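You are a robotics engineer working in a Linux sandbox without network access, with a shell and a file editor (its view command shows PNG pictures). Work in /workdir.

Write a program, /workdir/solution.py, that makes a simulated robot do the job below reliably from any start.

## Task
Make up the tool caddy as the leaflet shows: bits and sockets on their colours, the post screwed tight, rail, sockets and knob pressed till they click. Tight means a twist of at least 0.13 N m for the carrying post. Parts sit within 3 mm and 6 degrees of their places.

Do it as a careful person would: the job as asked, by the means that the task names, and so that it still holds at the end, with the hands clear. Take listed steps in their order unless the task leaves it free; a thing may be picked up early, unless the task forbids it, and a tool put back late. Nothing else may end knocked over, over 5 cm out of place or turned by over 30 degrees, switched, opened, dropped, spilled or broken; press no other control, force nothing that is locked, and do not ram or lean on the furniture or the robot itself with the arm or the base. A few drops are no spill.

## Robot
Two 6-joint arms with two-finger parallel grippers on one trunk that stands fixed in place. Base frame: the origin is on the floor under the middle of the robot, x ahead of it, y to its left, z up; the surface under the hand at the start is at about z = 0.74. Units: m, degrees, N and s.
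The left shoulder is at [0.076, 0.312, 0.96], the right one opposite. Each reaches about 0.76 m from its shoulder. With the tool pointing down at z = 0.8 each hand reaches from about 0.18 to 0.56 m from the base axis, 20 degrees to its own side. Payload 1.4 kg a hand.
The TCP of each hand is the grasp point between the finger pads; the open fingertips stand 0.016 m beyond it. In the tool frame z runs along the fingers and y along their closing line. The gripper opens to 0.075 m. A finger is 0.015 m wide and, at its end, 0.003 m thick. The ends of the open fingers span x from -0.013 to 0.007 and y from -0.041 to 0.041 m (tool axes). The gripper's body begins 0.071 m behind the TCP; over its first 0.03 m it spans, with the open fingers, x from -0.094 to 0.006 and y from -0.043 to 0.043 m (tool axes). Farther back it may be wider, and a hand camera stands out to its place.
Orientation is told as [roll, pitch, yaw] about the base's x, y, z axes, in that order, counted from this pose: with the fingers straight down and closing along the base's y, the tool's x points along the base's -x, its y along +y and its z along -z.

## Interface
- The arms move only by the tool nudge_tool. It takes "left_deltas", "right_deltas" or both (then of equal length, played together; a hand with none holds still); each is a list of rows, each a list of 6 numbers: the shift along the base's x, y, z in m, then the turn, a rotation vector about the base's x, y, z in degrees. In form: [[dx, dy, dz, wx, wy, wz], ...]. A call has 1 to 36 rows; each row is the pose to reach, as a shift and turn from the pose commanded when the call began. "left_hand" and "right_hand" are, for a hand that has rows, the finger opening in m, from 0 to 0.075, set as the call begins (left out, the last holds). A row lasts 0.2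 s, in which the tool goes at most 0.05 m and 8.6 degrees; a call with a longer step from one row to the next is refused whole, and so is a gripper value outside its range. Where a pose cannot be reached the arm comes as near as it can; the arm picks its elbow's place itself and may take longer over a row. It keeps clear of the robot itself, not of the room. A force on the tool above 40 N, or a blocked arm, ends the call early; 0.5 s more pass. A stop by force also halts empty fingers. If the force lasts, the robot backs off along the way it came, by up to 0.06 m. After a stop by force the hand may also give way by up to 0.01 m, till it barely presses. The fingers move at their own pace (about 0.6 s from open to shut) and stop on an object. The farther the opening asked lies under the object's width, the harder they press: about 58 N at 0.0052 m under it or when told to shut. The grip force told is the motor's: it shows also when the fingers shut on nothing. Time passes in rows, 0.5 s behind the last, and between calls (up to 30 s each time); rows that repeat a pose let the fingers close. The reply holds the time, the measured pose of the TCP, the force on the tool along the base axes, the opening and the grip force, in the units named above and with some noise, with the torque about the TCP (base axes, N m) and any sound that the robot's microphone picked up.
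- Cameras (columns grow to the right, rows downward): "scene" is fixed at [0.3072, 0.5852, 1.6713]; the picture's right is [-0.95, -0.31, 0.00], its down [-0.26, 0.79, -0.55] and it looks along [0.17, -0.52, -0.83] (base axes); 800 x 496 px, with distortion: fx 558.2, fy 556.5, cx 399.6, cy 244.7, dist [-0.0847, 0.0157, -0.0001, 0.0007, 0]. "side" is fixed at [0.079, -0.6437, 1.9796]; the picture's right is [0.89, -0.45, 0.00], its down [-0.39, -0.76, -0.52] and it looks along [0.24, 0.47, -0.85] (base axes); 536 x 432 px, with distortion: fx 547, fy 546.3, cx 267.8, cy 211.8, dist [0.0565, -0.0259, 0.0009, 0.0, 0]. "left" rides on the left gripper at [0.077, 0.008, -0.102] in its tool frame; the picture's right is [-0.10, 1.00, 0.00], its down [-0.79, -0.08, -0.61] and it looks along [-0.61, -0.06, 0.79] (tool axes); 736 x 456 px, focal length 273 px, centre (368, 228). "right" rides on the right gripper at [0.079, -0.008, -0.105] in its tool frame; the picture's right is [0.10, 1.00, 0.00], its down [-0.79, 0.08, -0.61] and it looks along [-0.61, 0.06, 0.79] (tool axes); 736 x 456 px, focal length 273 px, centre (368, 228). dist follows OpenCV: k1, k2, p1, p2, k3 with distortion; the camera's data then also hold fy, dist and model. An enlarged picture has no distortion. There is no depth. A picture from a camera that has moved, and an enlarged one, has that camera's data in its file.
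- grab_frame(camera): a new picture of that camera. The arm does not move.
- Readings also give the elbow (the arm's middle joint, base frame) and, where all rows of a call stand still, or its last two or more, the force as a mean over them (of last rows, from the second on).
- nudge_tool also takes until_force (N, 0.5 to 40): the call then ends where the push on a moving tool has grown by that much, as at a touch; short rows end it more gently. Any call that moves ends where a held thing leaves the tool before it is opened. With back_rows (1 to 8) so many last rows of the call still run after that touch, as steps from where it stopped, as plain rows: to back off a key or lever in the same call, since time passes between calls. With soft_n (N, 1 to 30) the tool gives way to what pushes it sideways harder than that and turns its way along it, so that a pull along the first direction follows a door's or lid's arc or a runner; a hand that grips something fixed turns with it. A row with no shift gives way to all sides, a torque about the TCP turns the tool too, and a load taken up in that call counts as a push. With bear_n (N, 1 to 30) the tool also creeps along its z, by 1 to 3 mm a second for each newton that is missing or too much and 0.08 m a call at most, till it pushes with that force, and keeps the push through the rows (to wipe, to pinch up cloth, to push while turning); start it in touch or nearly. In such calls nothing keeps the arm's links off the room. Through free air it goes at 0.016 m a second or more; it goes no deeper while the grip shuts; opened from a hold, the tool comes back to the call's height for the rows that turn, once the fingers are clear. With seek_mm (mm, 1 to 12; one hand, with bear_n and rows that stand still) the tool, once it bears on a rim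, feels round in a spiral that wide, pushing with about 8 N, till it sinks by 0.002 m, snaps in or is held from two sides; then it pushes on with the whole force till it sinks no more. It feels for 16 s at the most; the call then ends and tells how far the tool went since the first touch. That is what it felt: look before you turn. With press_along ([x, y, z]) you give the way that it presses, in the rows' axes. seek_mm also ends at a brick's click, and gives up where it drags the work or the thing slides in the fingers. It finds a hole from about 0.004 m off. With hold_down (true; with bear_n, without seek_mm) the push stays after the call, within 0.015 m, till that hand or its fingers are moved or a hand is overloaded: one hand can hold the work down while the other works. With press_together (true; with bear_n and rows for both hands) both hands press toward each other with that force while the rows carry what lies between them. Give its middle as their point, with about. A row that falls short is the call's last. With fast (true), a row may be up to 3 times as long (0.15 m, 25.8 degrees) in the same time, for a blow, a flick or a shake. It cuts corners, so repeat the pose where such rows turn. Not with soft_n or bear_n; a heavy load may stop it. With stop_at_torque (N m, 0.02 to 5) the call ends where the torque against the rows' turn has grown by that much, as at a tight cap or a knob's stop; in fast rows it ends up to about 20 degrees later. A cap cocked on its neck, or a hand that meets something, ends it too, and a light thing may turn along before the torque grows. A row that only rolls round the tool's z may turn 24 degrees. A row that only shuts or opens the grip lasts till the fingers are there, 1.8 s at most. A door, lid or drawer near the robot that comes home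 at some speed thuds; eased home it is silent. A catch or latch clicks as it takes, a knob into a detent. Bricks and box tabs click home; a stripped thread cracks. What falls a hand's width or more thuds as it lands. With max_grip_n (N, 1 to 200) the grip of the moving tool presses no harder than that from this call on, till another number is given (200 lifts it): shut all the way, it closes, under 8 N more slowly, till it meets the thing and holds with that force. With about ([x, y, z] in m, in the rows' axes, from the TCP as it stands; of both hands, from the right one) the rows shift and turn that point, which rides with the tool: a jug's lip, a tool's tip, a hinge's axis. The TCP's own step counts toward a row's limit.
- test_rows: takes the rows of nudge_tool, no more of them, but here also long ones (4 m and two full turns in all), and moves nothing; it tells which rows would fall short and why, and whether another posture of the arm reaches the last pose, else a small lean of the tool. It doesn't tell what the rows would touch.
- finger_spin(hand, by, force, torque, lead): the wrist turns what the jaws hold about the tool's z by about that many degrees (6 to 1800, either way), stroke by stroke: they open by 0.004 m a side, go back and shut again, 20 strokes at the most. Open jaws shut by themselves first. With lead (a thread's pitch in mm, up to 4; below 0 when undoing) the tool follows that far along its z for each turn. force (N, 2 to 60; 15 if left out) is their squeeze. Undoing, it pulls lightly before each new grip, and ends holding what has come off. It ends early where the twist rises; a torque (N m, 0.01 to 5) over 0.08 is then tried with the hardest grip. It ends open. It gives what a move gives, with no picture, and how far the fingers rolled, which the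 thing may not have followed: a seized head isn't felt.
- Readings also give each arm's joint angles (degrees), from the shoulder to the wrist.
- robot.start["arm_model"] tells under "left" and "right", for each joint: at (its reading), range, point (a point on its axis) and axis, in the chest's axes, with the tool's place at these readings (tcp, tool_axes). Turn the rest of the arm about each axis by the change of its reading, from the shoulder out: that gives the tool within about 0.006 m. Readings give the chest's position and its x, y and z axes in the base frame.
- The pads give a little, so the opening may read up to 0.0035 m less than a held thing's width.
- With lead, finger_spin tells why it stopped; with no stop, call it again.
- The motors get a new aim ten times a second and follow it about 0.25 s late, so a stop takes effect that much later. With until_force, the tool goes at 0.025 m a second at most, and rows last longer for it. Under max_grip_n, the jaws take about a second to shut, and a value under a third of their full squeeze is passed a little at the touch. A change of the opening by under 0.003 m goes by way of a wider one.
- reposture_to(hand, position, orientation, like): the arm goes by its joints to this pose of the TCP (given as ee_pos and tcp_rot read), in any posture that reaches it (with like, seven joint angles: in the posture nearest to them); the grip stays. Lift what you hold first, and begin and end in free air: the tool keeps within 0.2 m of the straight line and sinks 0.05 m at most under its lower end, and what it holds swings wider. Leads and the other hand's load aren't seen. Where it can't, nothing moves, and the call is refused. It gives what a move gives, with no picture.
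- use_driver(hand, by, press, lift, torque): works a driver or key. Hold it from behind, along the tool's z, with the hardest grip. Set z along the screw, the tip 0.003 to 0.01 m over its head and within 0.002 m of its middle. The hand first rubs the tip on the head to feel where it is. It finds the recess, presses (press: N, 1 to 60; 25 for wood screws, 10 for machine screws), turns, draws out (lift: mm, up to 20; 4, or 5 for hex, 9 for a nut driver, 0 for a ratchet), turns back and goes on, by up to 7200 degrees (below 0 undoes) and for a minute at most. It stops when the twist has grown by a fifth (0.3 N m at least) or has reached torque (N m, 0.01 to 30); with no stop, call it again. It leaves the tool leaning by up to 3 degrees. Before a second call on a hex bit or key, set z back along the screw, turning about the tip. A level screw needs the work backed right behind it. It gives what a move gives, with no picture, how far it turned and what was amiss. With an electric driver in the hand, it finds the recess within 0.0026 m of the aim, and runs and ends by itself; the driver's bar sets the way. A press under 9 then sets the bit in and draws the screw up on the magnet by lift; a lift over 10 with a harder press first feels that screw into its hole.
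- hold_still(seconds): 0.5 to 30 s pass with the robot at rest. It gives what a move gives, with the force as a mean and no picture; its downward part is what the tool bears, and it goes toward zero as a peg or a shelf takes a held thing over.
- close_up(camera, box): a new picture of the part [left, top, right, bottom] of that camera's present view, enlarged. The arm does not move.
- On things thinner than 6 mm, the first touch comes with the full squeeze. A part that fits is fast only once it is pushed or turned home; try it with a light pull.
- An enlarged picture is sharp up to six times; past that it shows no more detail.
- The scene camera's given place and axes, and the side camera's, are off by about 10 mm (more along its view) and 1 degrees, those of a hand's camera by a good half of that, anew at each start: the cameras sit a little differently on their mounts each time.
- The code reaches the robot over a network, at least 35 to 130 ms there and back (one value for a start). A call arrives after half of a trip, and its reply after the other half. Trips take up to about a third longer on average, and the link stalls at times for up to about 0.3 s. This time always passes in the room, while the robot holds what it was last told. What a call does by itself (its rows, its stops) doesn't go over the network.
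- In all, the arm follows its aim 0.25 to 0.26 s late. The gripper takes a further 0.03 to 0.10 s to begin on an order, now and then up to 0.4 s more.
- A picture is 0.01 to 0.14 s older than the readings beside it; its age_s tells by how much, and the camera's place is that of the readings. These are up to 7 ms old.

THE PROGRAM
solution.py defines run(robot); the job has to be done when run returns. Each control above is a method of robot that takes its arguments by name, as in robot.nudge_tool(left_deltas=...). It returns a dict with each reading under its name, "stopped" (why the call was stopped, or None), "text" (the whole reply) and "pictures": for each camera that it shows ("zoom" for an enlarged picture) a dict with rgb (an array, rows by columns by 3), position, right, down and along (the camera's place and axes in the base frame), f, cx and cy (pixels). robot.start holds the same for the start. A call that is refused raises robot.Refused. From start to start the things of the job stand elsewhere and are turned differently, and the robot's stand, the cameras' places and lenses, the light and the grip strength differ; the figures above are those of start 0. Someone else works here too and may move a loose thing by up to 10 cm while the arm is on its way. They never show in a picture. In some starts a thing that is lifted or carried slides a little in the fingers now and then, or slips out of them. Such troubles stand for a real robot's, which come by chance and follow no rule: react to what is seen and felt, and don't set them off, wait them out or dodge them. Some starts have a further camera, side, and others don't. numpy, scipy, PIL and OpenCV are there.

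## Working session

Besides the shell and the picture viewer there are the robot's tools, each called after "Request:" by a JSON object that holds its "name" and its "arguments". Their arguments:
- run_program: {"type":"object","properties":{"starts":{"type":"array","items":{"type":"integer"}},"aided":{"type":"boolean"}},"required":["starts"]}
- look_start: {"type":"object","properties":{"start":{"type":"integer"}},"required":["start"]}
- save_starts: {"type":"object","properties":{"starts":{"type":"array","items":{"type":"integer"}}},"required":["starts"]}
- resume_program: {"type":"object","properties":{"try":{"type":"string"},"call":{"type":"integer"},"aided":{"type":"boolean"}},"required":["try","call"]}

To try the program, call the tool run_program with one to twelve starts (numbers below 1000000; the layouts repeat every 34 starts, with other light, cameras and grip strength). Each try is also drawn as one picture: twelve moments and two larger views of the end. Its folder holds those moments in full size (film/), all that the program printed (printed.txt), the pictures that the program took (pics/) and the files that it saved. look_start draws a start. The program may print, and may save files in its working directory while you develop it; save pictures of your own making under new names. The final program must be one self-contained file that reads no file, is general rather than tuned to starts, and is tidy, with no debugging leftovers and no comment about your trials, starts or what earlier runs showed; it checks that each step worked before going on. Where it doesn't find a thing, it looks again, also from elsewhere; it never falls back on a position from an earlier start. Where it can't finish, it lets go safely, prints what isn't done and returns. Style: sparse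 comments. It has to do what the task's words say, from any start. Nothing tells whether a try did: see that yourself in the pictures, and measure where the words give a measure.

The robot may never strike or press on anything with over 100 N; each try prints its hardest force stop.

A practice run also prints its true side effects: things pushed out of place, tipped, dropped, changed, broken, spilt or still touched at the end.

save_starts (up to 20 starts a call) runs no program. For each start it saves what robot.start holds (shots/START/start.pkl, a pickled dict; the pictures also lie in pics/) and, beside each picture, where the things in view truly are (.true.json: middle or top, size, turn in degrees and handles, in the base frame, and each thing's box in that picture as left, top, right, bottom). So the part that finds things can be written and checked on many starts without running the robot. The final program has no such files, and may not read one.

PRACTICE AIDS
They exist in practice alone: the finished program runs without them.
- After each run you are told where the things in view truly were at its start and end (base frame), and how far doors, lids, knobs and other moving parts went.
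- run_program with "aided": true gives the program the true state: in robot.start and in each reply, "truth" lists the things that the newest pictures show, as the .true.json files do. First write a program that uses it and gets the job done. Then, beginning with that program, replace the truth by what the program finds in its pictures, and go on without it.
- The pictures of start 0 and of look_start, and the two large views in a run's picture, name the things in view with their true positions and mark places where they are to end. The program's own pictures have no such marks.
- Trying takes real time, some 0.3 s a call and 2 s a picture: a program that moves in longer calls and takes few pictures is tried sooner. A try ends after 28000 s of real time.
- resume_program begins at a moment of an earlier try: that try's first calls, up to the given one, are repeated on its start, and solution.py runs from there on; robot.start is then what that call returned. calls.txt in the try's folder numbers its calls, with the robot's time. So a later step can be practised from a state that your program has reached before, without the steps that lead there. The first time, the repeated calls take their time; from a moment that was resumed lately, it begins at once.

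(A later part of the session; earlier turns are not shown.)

```bash
cd /workdir && sed -n 304,352p src/job.py; cat src/plan.py
```

```text
    def sight_part(self, part, view):
        """Correct a part's pose by a close picture, or mark the part as missing."""
        was = part.pose
        sure, pose = self.world.examine(part, was, [view], 3, 0.4)
        for doubts in [(8, 1)] + [(4, 0.4, 5)] * (part in self.world.bits):
            if sure < 0.5:
                rival = self.world.examine(part, was, [view], *doubts)
                sure, pose = rival if rival[0] > sure + 0.05 else (sure, pose)
        log('   sight %.2f' % sure, sh(inv(was) @ pose))  #dbg
        if sure < 0.34 - 0.05 * len(part.refuted):
            part.refuted.append(was)
            part.lose(was)
            raise Trouble('it is not where it was')
        part.pose = pose
        if np.linalg.norm(small(inv(was) @ pose) * (1, 1, 1, 0, 0, 0.06 * bool(part.turns))) > 0.009:
            raise Trouble('it has shifted')

    def take(self, thing, step):
        """Look at a thing from close by and shut the fingers on it."""
        arm, was, point = step.arm, thing.pose, step.grasp[:3, 3]
        arm.tip[1, 3] = np.median(arm.tips_seen)
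        log('take', thing.name, arm.hand, '%.1f' % step.merit, 'final' if step.final else 'staging', 'tilt %.0f' % np.degrees(np.arccos(min(1, -step.grasp[2, 2]))), was[:3, 3].round(3))  #dbg
        self.travel(arm, raised(step.grasp, 0.05), step.opening)
        view = self.look(arm, put(was, thing.shape.corners()), 40)
        keep('take', name=thing.name, hand=arm.hand, pose=was)  #dbg
        if thing is self.world.base or thing.fitted:
            self.sight_caddy(view, put(inv(self.world.base.pose), point) * (1, 1, 0))
        else:
            self.sight_part(thing, view)
        turned = yaw_of(thing.pose @ inv(was)) if thing.turns or not thing.upright else 0
        grasp = flat(*put(thing.pose @ inv(was), point), turned) @ frame(None, -point) @ step.grasp
        arm.settle(raised(grasp, 0.025), 0.5, 0.0015, 3)
        arm.settle(raised(grasp, 0.012), 0.3, 0.001, 3)
        if arm.settle(grasp, 0.25, 0.001) < 0.0045:
            arm.grip(0)
            log('   grip %.1f of %.1f' % (arm.opening * 1e3, step.width * 1e3), sh(inv(grasp) @ arm.pose))  #dbg
            if -0.004 < arm.opening - step.width < 0.0018:
                return
            arm.grip(step.opening)
        self.stale = True
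        raise Trouble('the fingers did not get round it')

    def pick(self, part, step):
        self.take(part, step)
        step.arm.grasp = Grasp(part, step.arm, step)

    def see_hold(self, arm):
        """Measure how the part lies in the fingers; gives the view, with the part as one of the hand's own bodies."""
        view, grasp = self.look(arm), arm.grasp
import cv2
import numpy as np
from scipy.spatial import ConvexHull
from kin import *
from world import *

MARGINS = (2, 4, 8, 16, 32)
LEANS = (-24, -16, -8, 0, 8, 16, 23, 30, 36, 42, 47)
SKEWS = [(0, 0), (0, -12), (0, 12), (0, -22), (0, 22)] + [(s * skew, r * roll) for skew, roll in ((15, 0), (30, 0), (42, 0), (30, 12), (42, 12), (42, 22))
                    for s in (-1, 1) for r in ((-1, 1) if roll else (0,))]
# Lean, and how far short of the middle the fingers grip, for what is almost out of reach.
FAR = ((44, 11), (49, 11), (54, 11), (54, 14), (57, 14), (60, 14))
NO = -1e3


def skin(solids, spacing):
    """Points all over convex solids, about so many mm apart."""
    found = []
    for points in solids:
        for a, b, c in points[ConvexHull(points).simplices]:
            n = int(max(np.linalg.norm(e) for e in (a - b, b - c, c - a)) / (spacing * MM)) + 1
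            found += [(i * a + j * b + (n - i - j) * c) / n for i in range(n + 1) for j in range(n + 1 - i)]
    found = np.array(found)
    corners = np.concatenate(solids)
    found = np.concatenate([corners, found])
    return found[np.unique((found / (spacing * MM)).round(), axis=0, return_index=True)[1]]


TIPS = [skin(finger.solids[:2], 3) for finger in FINGERS]
ROOTS = [skin(finger.solids[2:], 10) for finger in FINGERS]
BODY = np.concatenate([skin(PALM.solids, 18), skin(Shape(camera_solids()).solids, 12)])
MOTOR = skin(Shape(motor_solids()).solids, 20)
SIGHT = np.linspace(0.25, 0.9, 8)[:, None] * (0.077, 0, -0.102)


def apart(pair, opening):
    return np.concatenate([points + (0, side * opening / 2, 0) for points, side in zip(pair, (1, -1))])


class Relief:
    """Heights over the table in mm, widened by several margins."""

    def __init__(self, things, widest=16):
        height = np.zeros((np.diff(AREA, axis=0)[0] / MM).astype(int), np.uint8)
        solids = [put(thing.pose, points) for thing in things for points in thing.shape.solids]
        for points in sorted(solids, key=lambda p: p[:, 2].max()):
            corners = cv2.convexHull(((points[:, 1::-1] - AREA[0, ::-1]) / MM * 8).astype(np.int32))
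            cv2.fillConvexPoly(height, corners, int(np.clip((points[:, 2].max() - TABLE) / MM + 0.5, 0, 255)), shift=3)
        self.maps, done = {}, 0.8
        for margin in MARGINS[:MARGINS.index(widest) + 1]:
            size = 2 * int(round(margin - done)) + 1
            self.maps[margin] = height = cv2.dilate(height, cv2.getStructuringElement(cv2.MORPH_ELLIPSE if margin < 32 else cv2.MORPH_RECT, (size, size)))
            done = margin

    def under(self, points, margin):
        height = self.maps[margin]
        i, j = (np.clip((points[..., k] - AREA[0, k]) / MM + 0.5, 0, height.shape[k] - 1).astype(np.int32) for k in (0, 1))
        return height[i, j]

    def gaps(self, poses, points, *margins):
        """For each margin and pose, how far (mm) the lowest of the points stays over the relief."""
        gaps = []
        for some in np.array_split(poses, len(poses) // 200 + 1):
            placed = put(some, points)
            gaps.append([((placed[..., 2] - TABLE) / MM - self.under(placed, margin)).min(-1) for margin in margins])
        return np.concatenate(gaps, 1)


def rate(arm, poses, openings, relief):
    """How good each pose of the hand is, for reach and for clearance."""
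    shape, poses, openings = poses.shape[:-2], poses.reshape(-1, 4, 4), np.broadcast_to(openings, poses.shape[:-2]).ravel()
    merit, k = np.full(len(poses), NO), np.flatnonzero(poses[:, 2, 2] < -0.45)
    room = np.minimum(arm.room(poses[k]), arm.room(raised(poses[k], 0.06)))
    k, room = k[room > 0.03], room[room > 0.03]
    tilt = np.arccos(np.minimum(-poses[k, 2, 2], 1))
    merit[k] = -2.2 * tilt ** 2 - 4 * np.maximum(0.3 - room, 0) - 0.05 * abs(arm.joints(poses[k])[:, 5])
    for pose in arm.shunned:
        merit[k] -= 1.5 * (np.linalg.norm(poses[k, :2, 3] - pose[:2, 3], axis=1) < 0.02) * ((poses[k, :3, :3] * pose[:3, :3]).sum((1, 2)) > 2.9)
    for opening in np.unique(openings[k]):
        j = k[openings[k] == opening]
        tight, fair, wide = (gap > 0.8 for gap in relief.gaps(poses[j], apart(TIPS, opening), 2, 4, 8))
        merit[j] += np.where(tight, -1.2 * ~fair - 0.4 * ~wide, NO)
        j = j[tight]
        near, far = relief.gaps(poses[j], np.concatenate([apart(ROOTS, opening), BODY]), 8, 16)
        near = np.minimum(near, relief.gaps(arm.motor(poses[j]), MOTOR, 16)[0])
        merit[j] += np.where(near > 1.5, -2 * (near < 4) - 0.8 * (far < 12) - 2.5 * (relief.gaps(poses[j], SIGHT, 8)[0] < -18), NO)
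    return np.maximum(merit, NO).reshape(shape)


class Holds:
    """The ways to hold a thing: poses of the hand in the thing's frame, each in several turns about its z."""

    def __init__(self, thing):
        x0, _, z0, _, width0 = thing.grips[0]
        ways = [(*grip, lean, 0) for grip in thing.grips for lean in LEANS]
        if not thing.upright and not thing.turns:
            waist = thing.shape.middle[2] / MM + 2 + 8 * (thing.name == 'post')
            ways += [(0, 0, waist, 0, width0, lean, back) for lean in (40, 46, 52, 90, 128, 134, 140, 180) for back in (3, 7, 11, 13.5, 16)]
        else:
            ways += [(x, y, min(z0 + 4, thing.brim) - drop, heading, width, lean, back) for x, y, z, heading, width in thing.grips
                     if z == z0 and thing.name != 'base' for drop in (0, 3.5, 7) for lean, back in FAR]
        x, y, z, heading, width, lean, back = np.array(ways).T
        self.poses = frame(aim(np.radians(heading), np.radians(lean)), np.c_[x, y, z] * MM) @ frame(None, back[:, None] * (0, 0, -MM))
        self.widths, self.makeshift = width * MM, back > 0
        self.costs = abs(x - x0) / 40 + back / 8 + 0.6 * (np.maximum(z - z0, 0) / 8) ** 1.5
        if thing.name == 'rail':
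            self.costs += 1.5 * (width < width0 / 2) + 4 * (abs(x) > 30)
        if not thing.turns:
            self.costs += np.maximum(-lean, 0) / 16
        self.spins = frame(rot(2, np.arange(thing.turns or 36) * 2 * np.pi / (thing.turns or 36)))

    def at(self, pose):
        return pose @ self.spins @ self.poses[:, None]

    def rate(self, arms, pose, play, relief):
        """Merits by arm, hold and turn, with the fingers this much wider than the thing."""
        return np.array([rate(arm, self.at(pose), self.widths[:, None] + play, relief) for arm in arms])


def footprint(thing):
    return skin(thing.shape.solids, 8)


def resting_places(world, thing, arms, relief, towards, keep_off=None):
    """Free, level places to put a thing down, handy for one arm or both."""
    xy = cells(0.02).reshape(-1, 2)
    reach = np.array([np.hypot(xy[:, 0] - 0.06, xy[:, 1] - ARM_Y[arm.hand]) for arm in arms])
    good = (xy[:, 0] > 0.235) & (abs(xy[:, 1]) < 0.5) & (reach.min(0) < 0.5) & world.table[::5, ::5].ravel()
    xy, reach = xy[good], reach[:, good]
    places = np.c_[xy, world.floor(np.c_[xy, np.full(len(xy), TABLE)])]
    unhandy = np.maximum(abs(reach - 0.38) - 0.05, 0) * 10
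    detour = np.linalg.norm(xy - towards[:2], axis=1) + np.linalg.norm(xy - thing.middle[:2], axis=1)
    crowding = 0.01 * np.minimum(cv2.blur(relief.maps[16], (90, 90))[::20, ::20].ravel()[good], 30)
    points, found = footprint(thing), []
    rests = list(thing.rests(not thing.upright and not thing.turns))[:2]
    for rest in np.concatenate([r[::max(len(r) * max(thing.turns, 1) // 12, 1)] for r in rests]):
        poses = frame(None, places - put(rest, thing.shape.middle) * (1, 1, 0)) @ rest
        spots = put(poses, points)
        free = (relief.under(spots, 16) == ((places[:, 2:] - TABLE) / MM).round()).all(1) & (places[:, 2] < TABLE + 0.01)
        free &= spots[..., 0].min(1) > 0.2
        if keep_off is not None:
            free &= (keep_off.under(spots, 16) == 0).all(1)
        for cost in (*unhandy, unhandy.max(0)):
            cost = np.where(free, cost + detour + crowding, np.inf)
            for _ in range(1 if thing.turns or len(rests) > 1 else 3):
                if np.isfinite(cost.min()):
                    found.append(poses[cost.argmin()])
                    cost[np.linalg.norm(xy - xy[cost.argmin()], axis=1) < 0.08] = np.inf
    return found


class Step:
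    """One arm takes a thing with the hand at `grasp` and sets it at `target`, holding it as `hold`."""

    def __init__(self, merit, arm, grasp, opening, hold, width, target, final):
        self.merit, self.arm, self.grasp, self.opening = merit, arm, grasp, opening
        self.hold, self.width, self.target, self.final = hold, width, target, final


def pick_options(thing, holds, arms, relief, bare, rough):
    """By arm and hold: the best merit, the hand's pose and its opening. A rough pick turns a bar as the fingers shut."""
    poses, openings, costs = [holds.at(thing.pose)], [holds.widths + 0.016], [0]
    for skew, roll in np.radians(SKEWS[1:]) if rough else [(0, 0)]:
        turned = poses[0].copy()
        turned[..., :3, :3] = rot(2, skew) @ turned[..., :3, :3] @ rot(0, roll)
        opening = holds.widths + (0.008 if not rough else 0.018 + 0.05 * abs(skew))
        turned[..., 2, 3] += abs(np.sin(roll)) * 0.022
        poses.append(turned), openings.append(np.minimum(opening, 0.075)), costs.append(0.3 + 3 * abs(skew) + 5 * abs(roll))
    poses, openings = np.stack(poses, 1), np.stack(openings, 1)
    merit = np.array([rate(arm, poses, openings[..., None], relief) for arm in arms]) - np.array(costs)[:, None]
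    k = np.nonzero(merit.max(0) > NO / 2)
    for width in np.unique(holds.widths[k[0]]):
        j = tuple(index[holds.widths[k[0]] == width] for index in k)
        swept = np.concatenate([apart(TIPS, width + more) for more in (0, 0.009, 0.018)[:2 + rough]])
        merit[(slice(None), *j)] += NO * (bare.gaps(poses[j], swept, 2)[0] < 0.8)
    if rough:
        held = poses[k] @ inv(holds.poses[k[0]])
        held = np.array([flat(*pose[:2, 3], thing.pose[2, 3], yaw_of(pose)) for pose in held]).reshape(-1, 4, 4)
        merit[(slice(None), *k)] -= 4 * (bare.gaps(held, footprint(thing), 4)[0] < -3) * (k[1] > 0)
    merit = merit.reshape(len(arms), len(poses), -1)
    best, index = merit.argmax(-1), np.arange(len(poses))
    return merit.max(-1), poses.reshape(len(poses), -1, 4, 4)[index, best], openings[index, best // len(holds.spins)]


def plan_step(world, thing, arms, keep_off=None):
    """The first step on the best way to bring a part to its seat, or with keep_off just out of the way."""
    relief, bare = Relief(world.known()), Relief(world.known(thing))
    holds, seat = Holds(thing), world.base.pose @ thing.seat
    starts = [pick_options(thing, holds, arms, relief, bare, False)]
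    ends = holds.rate(arms, seat, 0.005, bare) - (holds.costs + 5 * holds.makeshift)[:, None] if keep_off is None else None

    def step(merit, start, place, pose, final):
        total = start[0] + place.max(-1)
        a, h = np.unravel_index(total.argmax(), total.shape)
        target = pose @ holds.spins[place[a, h].argmax()]
        return Step(merit + total[a, h], arms[a], start[1][a, h], start[2][a, h], holds.poses[h], holds.widths[h], target, final)

    steps = [step(0, starts[0], ends, seat, True)] if keep_off is None else []
    if not steps or steps[0].merit < -3.5:
        if thing.turns and starts[0][0].max() < -2.5:
            starts.append(pick_options(thing, holds, arms, relief, bare, True))
        places = resting_places(world, thing, arms, bare, seat[:3, 3], keep_off)
        merits = np.array([holds.rate(arms, pose, 0.016, bare) - holds.costs[:, None] for pose in places])
        worth = np.zeros(len(places))
        if keep_off is None and places:
            best = merits.max(-1)
            worth = (best + ends.max(-1)).max((1, 2))
            for _ in range(2):
                onward = (best + worth[:, None, None]).max(0) - 2.5
                worth = np.maximum(worth, (best + onward).max((1, 2)))
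        steps += [step(w - 2.5 - 3 * (thing in world.bits), start, merit, pose, False) for start in starts for w, merit, pose in zip(worth, merits, places)]
    best = max(steps, key=lambda s: s.merit, default=None)
    return best if best and best.merit > NO / 2 else None


def plan_place(world, arm, to_seat):
    """Where the thing in the hand can go: to its seat if that is asked, else to a free place, if need be on a slant."""
    thing, hold, width = arm.grasp.thing, arm.grasp.hold, arm.grasp.width
    relief, spins = Relief(world.known()), Holds(thing).spins
    seat = world.base.pose @ thing.seat
    places = np.array(resting_places(world, thing, [arm], relief, seat[:3, 3]) + [thing.origin])
    for final, slant in [(True, 0)] * to_seat + [(False, slant) for slant in (0, 20, -20, 40, -40, 65, -65, 90, -90)]:
        tilt = rot(1, np.radians(slant))
        targets = (seat if final else places[:, None]) @ spins @ frame(tilt, (0, 0, -(thing.shape.ends @ tilt[2]).min()))
        targets = targets.reshape(-1, 4, 4)
        merit = rate(arm, targets @ hold, width + (0.005 if final else 0.016), relief)
        if merit.max() > NO / 2:
            return Step(merit.max(), arm, None, None, hold, width, targets[merit.argmax()], final)
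    return None


def turning_room(world, arms):
    """By arm and turn: how far from its limits the arm stays while it screws the post in."""
    poses = Holds(world.post).at(world.base.pose @ world.post.seat)[LEANS.index(0)]
    return np.array([np.min([arm.room(poses @ frame(rot(2, a))) for a in np.radians((-50, -25, 0, 25, 50))], 0) for arm in arms])


def plan_screw(world, arms):
    """A grip on the post from straight above, from which the wrist can turn well both ways."""
    holds, k, room = Holds(world.post), LEANS.index(0), turning_room(world, arms)
    poses, width = holds.at(world.base.pose @ world.post.seat)[k], holds.widths[k]
    merit = np.array([rate(arm, poses, width + 0.016, Relief(world.known())) for arm in arms]) - 4 * np.maximum(0.3 - room, 0) + NO * (room < 0.03)
    a, spin = np.unravel_index(merit.argmax(), merit.shape)
    return Step(merit.max(), arms[a], poses[spin], width + 0.016, holds.poses[k], width, None, True) if merit.max() > NO / 2 else None


def plan_drag(world, arms):
    """Where to draw the base so that all its seats are in easy reach: (step, parts in the way)."""
    base = world.base
    shifts = np.array([(x, y, 0) for x in np.arange(-0.22, 0.06, 0.01) for y in np.arange(-0.12, 0.125, 0.01)]).round(3)
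    poses = frame(None, shifts) @ base.pose

    def reach(points):
        return np.array([np.hypot(points[..., 0] - 0.06, points[..., 1] - ARM_Y[arm.hand]) for arm in arms])

    stud = reach(put(poses, world.post.seat[None, :3, 3])[:, 0]).min(0)
    moved, fine = shifts.any(1), world.post.fast or turning_room(world, arms).max() > 0.08
    cost = (100 * np.maximum(stud - 0.452, 0) + 8 * (stud > 0.458)) * moved + 2 * moved + 6 * np.linalg.norm(shifts, axis=1)
    cost[~moved] = 0 if fine else 100 * np.maximum(stud[~moved] - 0.452, 0) + 8
    for part in world.parts:
        far = reach(put(poses, part.seat[None, :3, 3])[:, 0])
        if part in world.bits and part.pose is not None:
            far = np.maximum(far, reach(part.middle)[:, None])
        cost += 60 * np.maximum(far.min(0) - 0.56, 0) ** 2 / 0.1
    rim = skin([np.array([(x, y, z) for x in (-0.125, 0.125) for y in (-0.098, 0.098) for z in (0, MM)])], 8)
    cost += 100 * (put(poses, rim)[..., 0].min(1) < 0.215)
    fixed, whole = Relief(world.known(base, *world.parts)), Relief(world.known(base))
    holds, options = Holds(base), []
    first = holds.rate(arms, base.pose, 0.012, Relief(world.known())).max(-1)
    loose = [part for part in world.known() if part in world.parts and not part.fitted]
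    local = [put(inv(base.pose), put(part.pose, footprint(part)))[:, :2] for part in loose]
    for k in np.argsort(cost)[:150]:
        if not moved[k]:
            options.append((cost[k], k, []))
            continue
        swept = put(between(base.pose, poses[k], 12), rim)
        if fixed.under(swept, 2).any():
            continue
        cost[k] += 3 * fixed.under(swept, 8).any(1).mean()
        way = put(inv(base.pose), poses[k, :3, 3])[:2] * np.linspace(0, 1, 12)[:, None, None]
        near = [(abs(p - way) - (0.125, 0.098)).max(-1).min(1) for p in local]
        blocking = [part for part, gap in zip(loose, near) if gap.min() < min(0.012, gap[0] - 0.002)]
        options.append((cost[k] + 1.5 * len(blocking), k, blocking))
    for _, k, blocking in sorted(options, key=lambda o: o[0])[:10]:
        if not moved[k]:
            return None, []
        total = first + np.array([np.where(arm.room(holds.at(poses[k])[:, 0]) > 0.05, 0, NO) for arm in arms])
        total -= 8 * abs(np.cross(put(base.pose, holds.poses[:, :3, 3]) - base.pose[:3, 3], shifts[k])[:, 2]) / np.linalg.norm(shifts[k])
        a, h = np.unravel_index(total.argmax(), total.shape)
        if total[a, h] > NO / 2:
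            return Step(total[a, h], arms[a], base.pose @ holds.poses[h], holds.widths[h] + 0.012, holds.poses[h], holds.widths[h],
                        poses[k], False), blocking
    return None, []
```

```bash
cd /workdir && cat src/parts.py; cat src/debug.py; cat build.py; cat ev.py
```

```text
import numpy as np
from shapes import *

DECK = 16.0
SOCKET_R = dict(zip(COLOURS, (8.5, 9.0, 9.6, 10.9, 12.0, 13.0)))
SOCKET_X = dict(zip(COLOURS, np.arange(-2.5, 3) * 36.4))
BIT_X = dict(zip(COLOURS, np.arange(-3.5, 4) * 22.0))
RAIL_Y, HOLDER_Y, POST_Y, DRIVER_Y, LEVEL_X = -14.0, -62.0, 28.0, 70.0, -72.0
PIN_X = (-72.8, 36.4)


def pocket(x, y, half_x, half_y, gap):
    walls = []
    for s in (-1, 1):
        walls.append(box(*sorted((x + s * half_x, x + s * (half_x + 2.5))), y - half_y, y + half_y, DECK, DECK + 7, 'teal', 0))
        for t in (-1, 1):
            walls.append(box(*sorted((x + s * gap, x + s * (half_x + 2.5))), *sorted((y + t * half_y, y + t * (half_y + 2.5))),
                             DECK, DECK + 7, 'teal', 0))
    return walls


def base_solids():
    solids = [box(-125, 125, -98, 98, 0, DECK, 'teal', 0.3, 1.3)]
    solids += [disc(x, -87, DECK + 0.1, 5.5, colour) for colour, x in BIT_X.items()]
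    solids += [box(-104, 104, y - 0.6, y + 0.6, DECK, DECK + 0.1, 'white') for y in (RAIL_Y - 13, RAIL_Y + 13)]
    solids += [box(x - 0.6, x + 0.6, RAIL_Y - 11, RAIL_Y + 11, DECK, DECK + 0.1, 'white') for x in (-106, 106)]
    solids += pocket(0, HOLDER_Y, 96, 13, 20) + pocket(LEVEL_X, POST_Y, 38.3, 8.8, 14)
    solids += [lathe([(DECK, r), (DECK + h, r)], 'steel', x, y, 0, 8) for x, y, r, h in
               ((0, POST_Y, 4, 12), (PIN_X[0], RAIL_Y, 3, 8), (PIN_X[1], RAIL_Y, 3, 8))]
    for s in (-1, 1):
        solids.append(box(*sorted((s * 104.5, s * 107.5)), DRIVER_Y - 12, DRIVER_Y + 12, DECK, DECK + 17, 'teal', 0))
        solids += [box(x - 5, x + 5, *sorted((DRIVER_Y + s * w, DRIVER_Y + s * (w + 2.5))), DECK, DECK + h, 'teal', 0)
                   for x, w, h in ((-83, 19, 12.5), (-13, 19, 12.5), (35, 6.7, 17))]
    return solids


def rail_solids():
    solids = [box(-105, 105, -12, 12, 0, 10, 'black', 0.7, 0.5)]
    solids += [lathe([(10, 4.4), (17.9, 4.4), (19, 3.3)], colour, x, sides=16) for colour, x in SOCKET_X.items()]
    return solids


def holder_solids():
    solids = [box(-95, 95, -12, 12, 0, 20, 'grey', 0.5, 0.4)]
    for colour, x in BIT_X.items():
        solids += [disc(x, 0, 20.1, 7.75, colour), disc(x, 0, 20.2, 5, 'mixed', 0)]
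    return solids


def level_solids():
    return [box(-37.5, 37.5, -8, 8, 0, 22, 'amber', 1, 0.9), box(-15, 15, -5.5, 5.5, 22, 22.1, 'mixed', 0),
            box(-13.5, 13.5, -4.3, 4.3, 22, 22.2, 'lime', 0.5), box(-15, 15, -8.1, 8.1, 6, 16, 'mixed', 0),
            box(-12, 12, -8.2, 8.2, 8, 14, 'lime', 0)]


def driver_solids():
    squash = 27 / 35
    return [lying([(-102.5, 4), (-100, 10), (-95, 14), (-88, 16)], 'mint', 13.5, squash),
            lying([(-88, 16), (-78, 17.2), (-60, 17.5), (-45, 17), (-30, 14.5)], 'mixed', 13.5, squash),
            lying([(-30, 14.5), (-20, 13.8), (-6, 14.6)], 'black', 13.5, squash),
            lying([(-6, 15), (0, 15)], 'mint', 13.5, squash),
            lying([(0, 3.2), (62, 3.2)], 'steel', 13.5), lying([(62, 5), (102.5, 5)], 'steel', 13.5)]


def post_solids():
    return [lathe([(0, 11), (13, 11), (18, 9)], 'steel', trust=0.6), lathe([(18, 9), (60, 9)], 'steel'),
            lathe([(60, 9), (62, 11.3), (89, 11.3), (90, 10.3)], 'steel'), lathe([(90, 4.5), (99, 4.5), (100, 3.5)], 'steel')]


def knob_solids():
    return [lathe([(0, 12), (13, 12)], 'brick', trust=0.6),
            lathe([(13, 17.5), (14.5, 19), (23.3, 19), (25, 17.75), (28.3, 10)], 'brick', sides=32)]


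def socket_solids(colour):
    r = SOCKET_R[colour]
    return [lathe([(0, r), (6, r)], 'steel', trust=0.4), lathe([(6, r + 0.1), (20, r + 0.1)], colour),
            lathe([(20, r), (27, r), (28, r - 0.8)], 'steel', trust=0.7)]


def bit_solids(colour):
    return [lathe([(0, 3.4), (18, 3.4)], 'steel', trust=0.5, sides=12),
            lathe([(18, 4), (19, 4.65), (35, 4.65), (36, 4)], colour, sides=16),
            lathe([(36, 3), (41, 3), (50, 1.5)], 'steel', trust=0, sides=8)]


def block_solids():
    return [box(-70.5, 70.5, -37.5, 37.5, 0, 13, 'wood', 1, 0.5)]


def tray_solids():
    solids = [box(-126, 126, -116, 116, 0, 4, 'tray', 0)]
    for s in (-1, 1):
        solids += [box(*sorted((s * 123, s * 128.5)), -114, 114, 0, 13, 'tray'), box(-124, 124, *sorted((s * 112.5, s * 118)), 0, 13, 'tray')]
    return solids


def finger_solids(side):
    sections = [(16, -5, 3), (0, -20, 5), (-14, -35, 7.5), (-50, -88, 22), (-71, -90, 22)]
    return [([(x, side * y, z) for z, back, thick in pair for x in (back, 5) for y in (0, thick)], 'dark', 0)
            for pair in zip(sections, sections[1:])]


def palm_solids():
    return [box(-94, 6, -44, 44, -101, -68, 'dark', 0), box(-85, 0, -40, 40, -250, -101, 'dark', 0)]


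def camera_solids():
    cube = [(86.3 + 0.79 * up - 0.61 * on, y, 0.61 * up + 0.79 * on - 113.5) for up in (-12, 12) for on in (-12, 12) for y in (-21, 21)]
    return [(cube, 'dark', 0), box(0, 80, -14, 14, -124, -104, 'dark', 0)]


def motor_solids():
    return [lying([(30, 34), (88, 34)], 'dark', 0)]


def across(xs, y, zs, width, heading=0):
    """Grips as (x, y, z, heading, width), from both ends."""
    return [(x, y, z, heading + flip, width) for x in xs for z in zs for flip in (0, 180)]


def around(zs, width):
    return [(0, 0, z, 0, width) for z in zs]


BRIMS = {'rail': 16.5, 'driver': 20, 'knob': 25}
DRIVER_GRIPS = across((-45, -58, -70), 0, (21, 26, 31), 34.7) + across([-22], 0, (21, 26, 31), 27.8)
RAIL_GRIPS = (across((0, -15, 15, -28, 28, -38, 38, -45, 45), 0, (18, 21), 24)
              + [grip for heading in (0, 45, 90, 135) for grip in across((-18.2, 18.2), 0, [28], 8.8, heading)])
BASE_GRIPS = (across((-60, -35, 35, 60), HOLDER_Y, [33.7], 31) + across((LEVEL_X - 25, LEVEL_X + 25), POST_Y, [33.7], 22.6)
              + across([35], DRIVER_Y, [35], 18.4) + across([-13], DRIVER_Y, [35], 43) + across((-106, 106), DRIVER_Y, [35], 3, 90))


def leaflet_solids():
    return [([(x, y, z) for x in (k * 10, 250 - k * 10) for y in (-215, 215) for z in (k * 21.5, k * 21.5 + 32)], 'mixed', 0)
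            for k in range(12)]
import numpy as np, pickle, time
from kin import *
np.set_printoptions(precision=4, suppress=True, linewidth=170)
class LOG: file = None; robot = None; n0 = 0; job = None; looked = False
def log(*a):
    if LOG.file: print('%4d' % (LOG.robot.n + LOG.n0), *a, file=LOG.file, flush=True)
def sh(T): return (small(T) * np.repeat([1e3, 57.3], 3)).round(1)
def keep(tag, **kw):
    if LOG.file:
        with open('keep.pkl', 'ab') as f: pickle.dump((LOG.robot.n + LOG.n0, tag, kw), f)
def checkpoint(J, tag=''):
    if not LOG.file: return
    n = J.robot.n + LOG.n0
    S = dict(n=n, table=J.world.table, things=[{k: v for k, v in t.__dict__.items() if k in ('pose', 'fitted', 'handled', 'refuted', 'last', 'fast', 'origin')} for t in J.world.things],
             out=J.arms.index(J.out) if J.out else None, arms=[{k: v for k, v in a.__dict__.items() if k not in ('robot', 'reply', 'grasp')} for a in J.arms])
    pickle.dump(S, open(f'ck_{n}.pkl', 'wb')); log('==', tag, 't=%.0f' % max(a.reply['clock'] for a in J.arms), 'cpu=%.0f' % time.process_time(), 'MB=%d' % (__import__('resource').getrusage(0).ru_maxrss / 1000))
class Rec:
    def __init__(s, robot):
        s._r = robot; s.start = robot.start; s.Refused = robot.Refused; s.n = 0; s._f = open('log.pkl', 'wb'); s._put('start', {}, robot.start)
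        LOG.file = open('dbg.txt', 'w'); LOG.robot = s; s.truth = robot.start.get('truth')
    def _put(s, name, kw, r):
        d = {k: v for k, v in r.items() if k != 'pictures'}
        d['pictures'] = {c: {k: v for k, v in p.items() if k != 'rgb'} for c, p in r.get('pictures', {}).items()}
        pickle.dump((s.n, name, kw, d), s._f); s._f.flush()
    def __getattr__(s, name):
        def call(**kw):
            if LOG.looked and LOG.job: keep('state', poses=[t.pose for t in LOG.job.world.things], errors=[a.errors for a in LOG.job.arms], grasps=[a.grasp and (a.grasp.thing.name, a.grasp.hold) for a in LOG.job.arms])
            LOG.looked = name == 'close_up'
            r = getattr(s._r, name)(**kw); s.n += 1; s._put(name, kw, r); return r
        return call
# python3 build.py final | dev [MODE] [extra.py]
import re, sys
final = sys.argv[1] == 'final'
out = []
for name in ['kin'] + ['debug'] * (not final) + ['arm', 'shapes', 'parts', 'vision', 'calib', 'world', 'plan', 'job']:
    lines = [l for l in open(f'/workdir/src/{name}.py').read().split('\n') if not re.match(r'(import|from) ', l) and not (final and l.endswith('#dbg'))]
    out.append('\n'.join(lines).strip('\n'))
head = '''"""Makes up the tool caddy: calibrates the arms on the base, finds each part with the hand cameras and fits it."""
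import copy

import cv2
import numpy as np
from scipy.optimize import linear_sum_assignment
from scipy.spatial import ConvexHull
from scipy.spatial.transform import Rotation as Rot

'''
if not final:
    head = "import os; os.environ['OMP_NUM_THREADS'] = os.environ['OPENBLAS_NUM_THREADS'] = '1'\n" + head + "import pickle, time\nMODE = %r\n" % (sys.argv[2] if len(sys.argv) > 2 else '')
    if sys.argv[-1].endswith('.py'): out.append(open(sys.argv[-1]).read())
open('/workdir/solution.py', 'w').write(head + '\n\n\n'.join(out) + '\n')
# python3 ev.py runs/NNN* : offsets of the things in the last truth from their seats (mm), aided runs
from dev import *
import sys,glob,json
from parts import *
SE={'bit holder':(0,HOLDER_Y,26),'pocket level':(LEVEL_X,POST_Y,27),'bit driver':(0,DRIVER_Y,29.5),'socket rail':(0,RAIL_Y,25.5)}
SE.update({c+' ringed bit':(x,HOLDER_Y,45) for c,x in BIT_X.items()}); SE.update({c+' ringed socket':(x,RAIL_Y,40) for c,x in SOCKET_X.items()})
for dr in sys.argv[1:]:
    L=loadp(dr); T={}
    for e in L:
        for t in e[3].get('truth') or []: T[t['name']]=t
    b=T['caddy base']; R=rot(2,np.radians(b['yaw']))
    o=''
    for n,s in SE.items():
        if n in T:
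            d=(R.T@(np.array(T[n]['centre'])-[*b['centre'][:2],0.74]))*1e3-s
            o+=' %s(%.1f %.1f %.1f)'%(n.split()[0][:3]+n.split()[-1][0],*d) if abs(d).max()<20 else ''
    print(dr[-12:],o)
```

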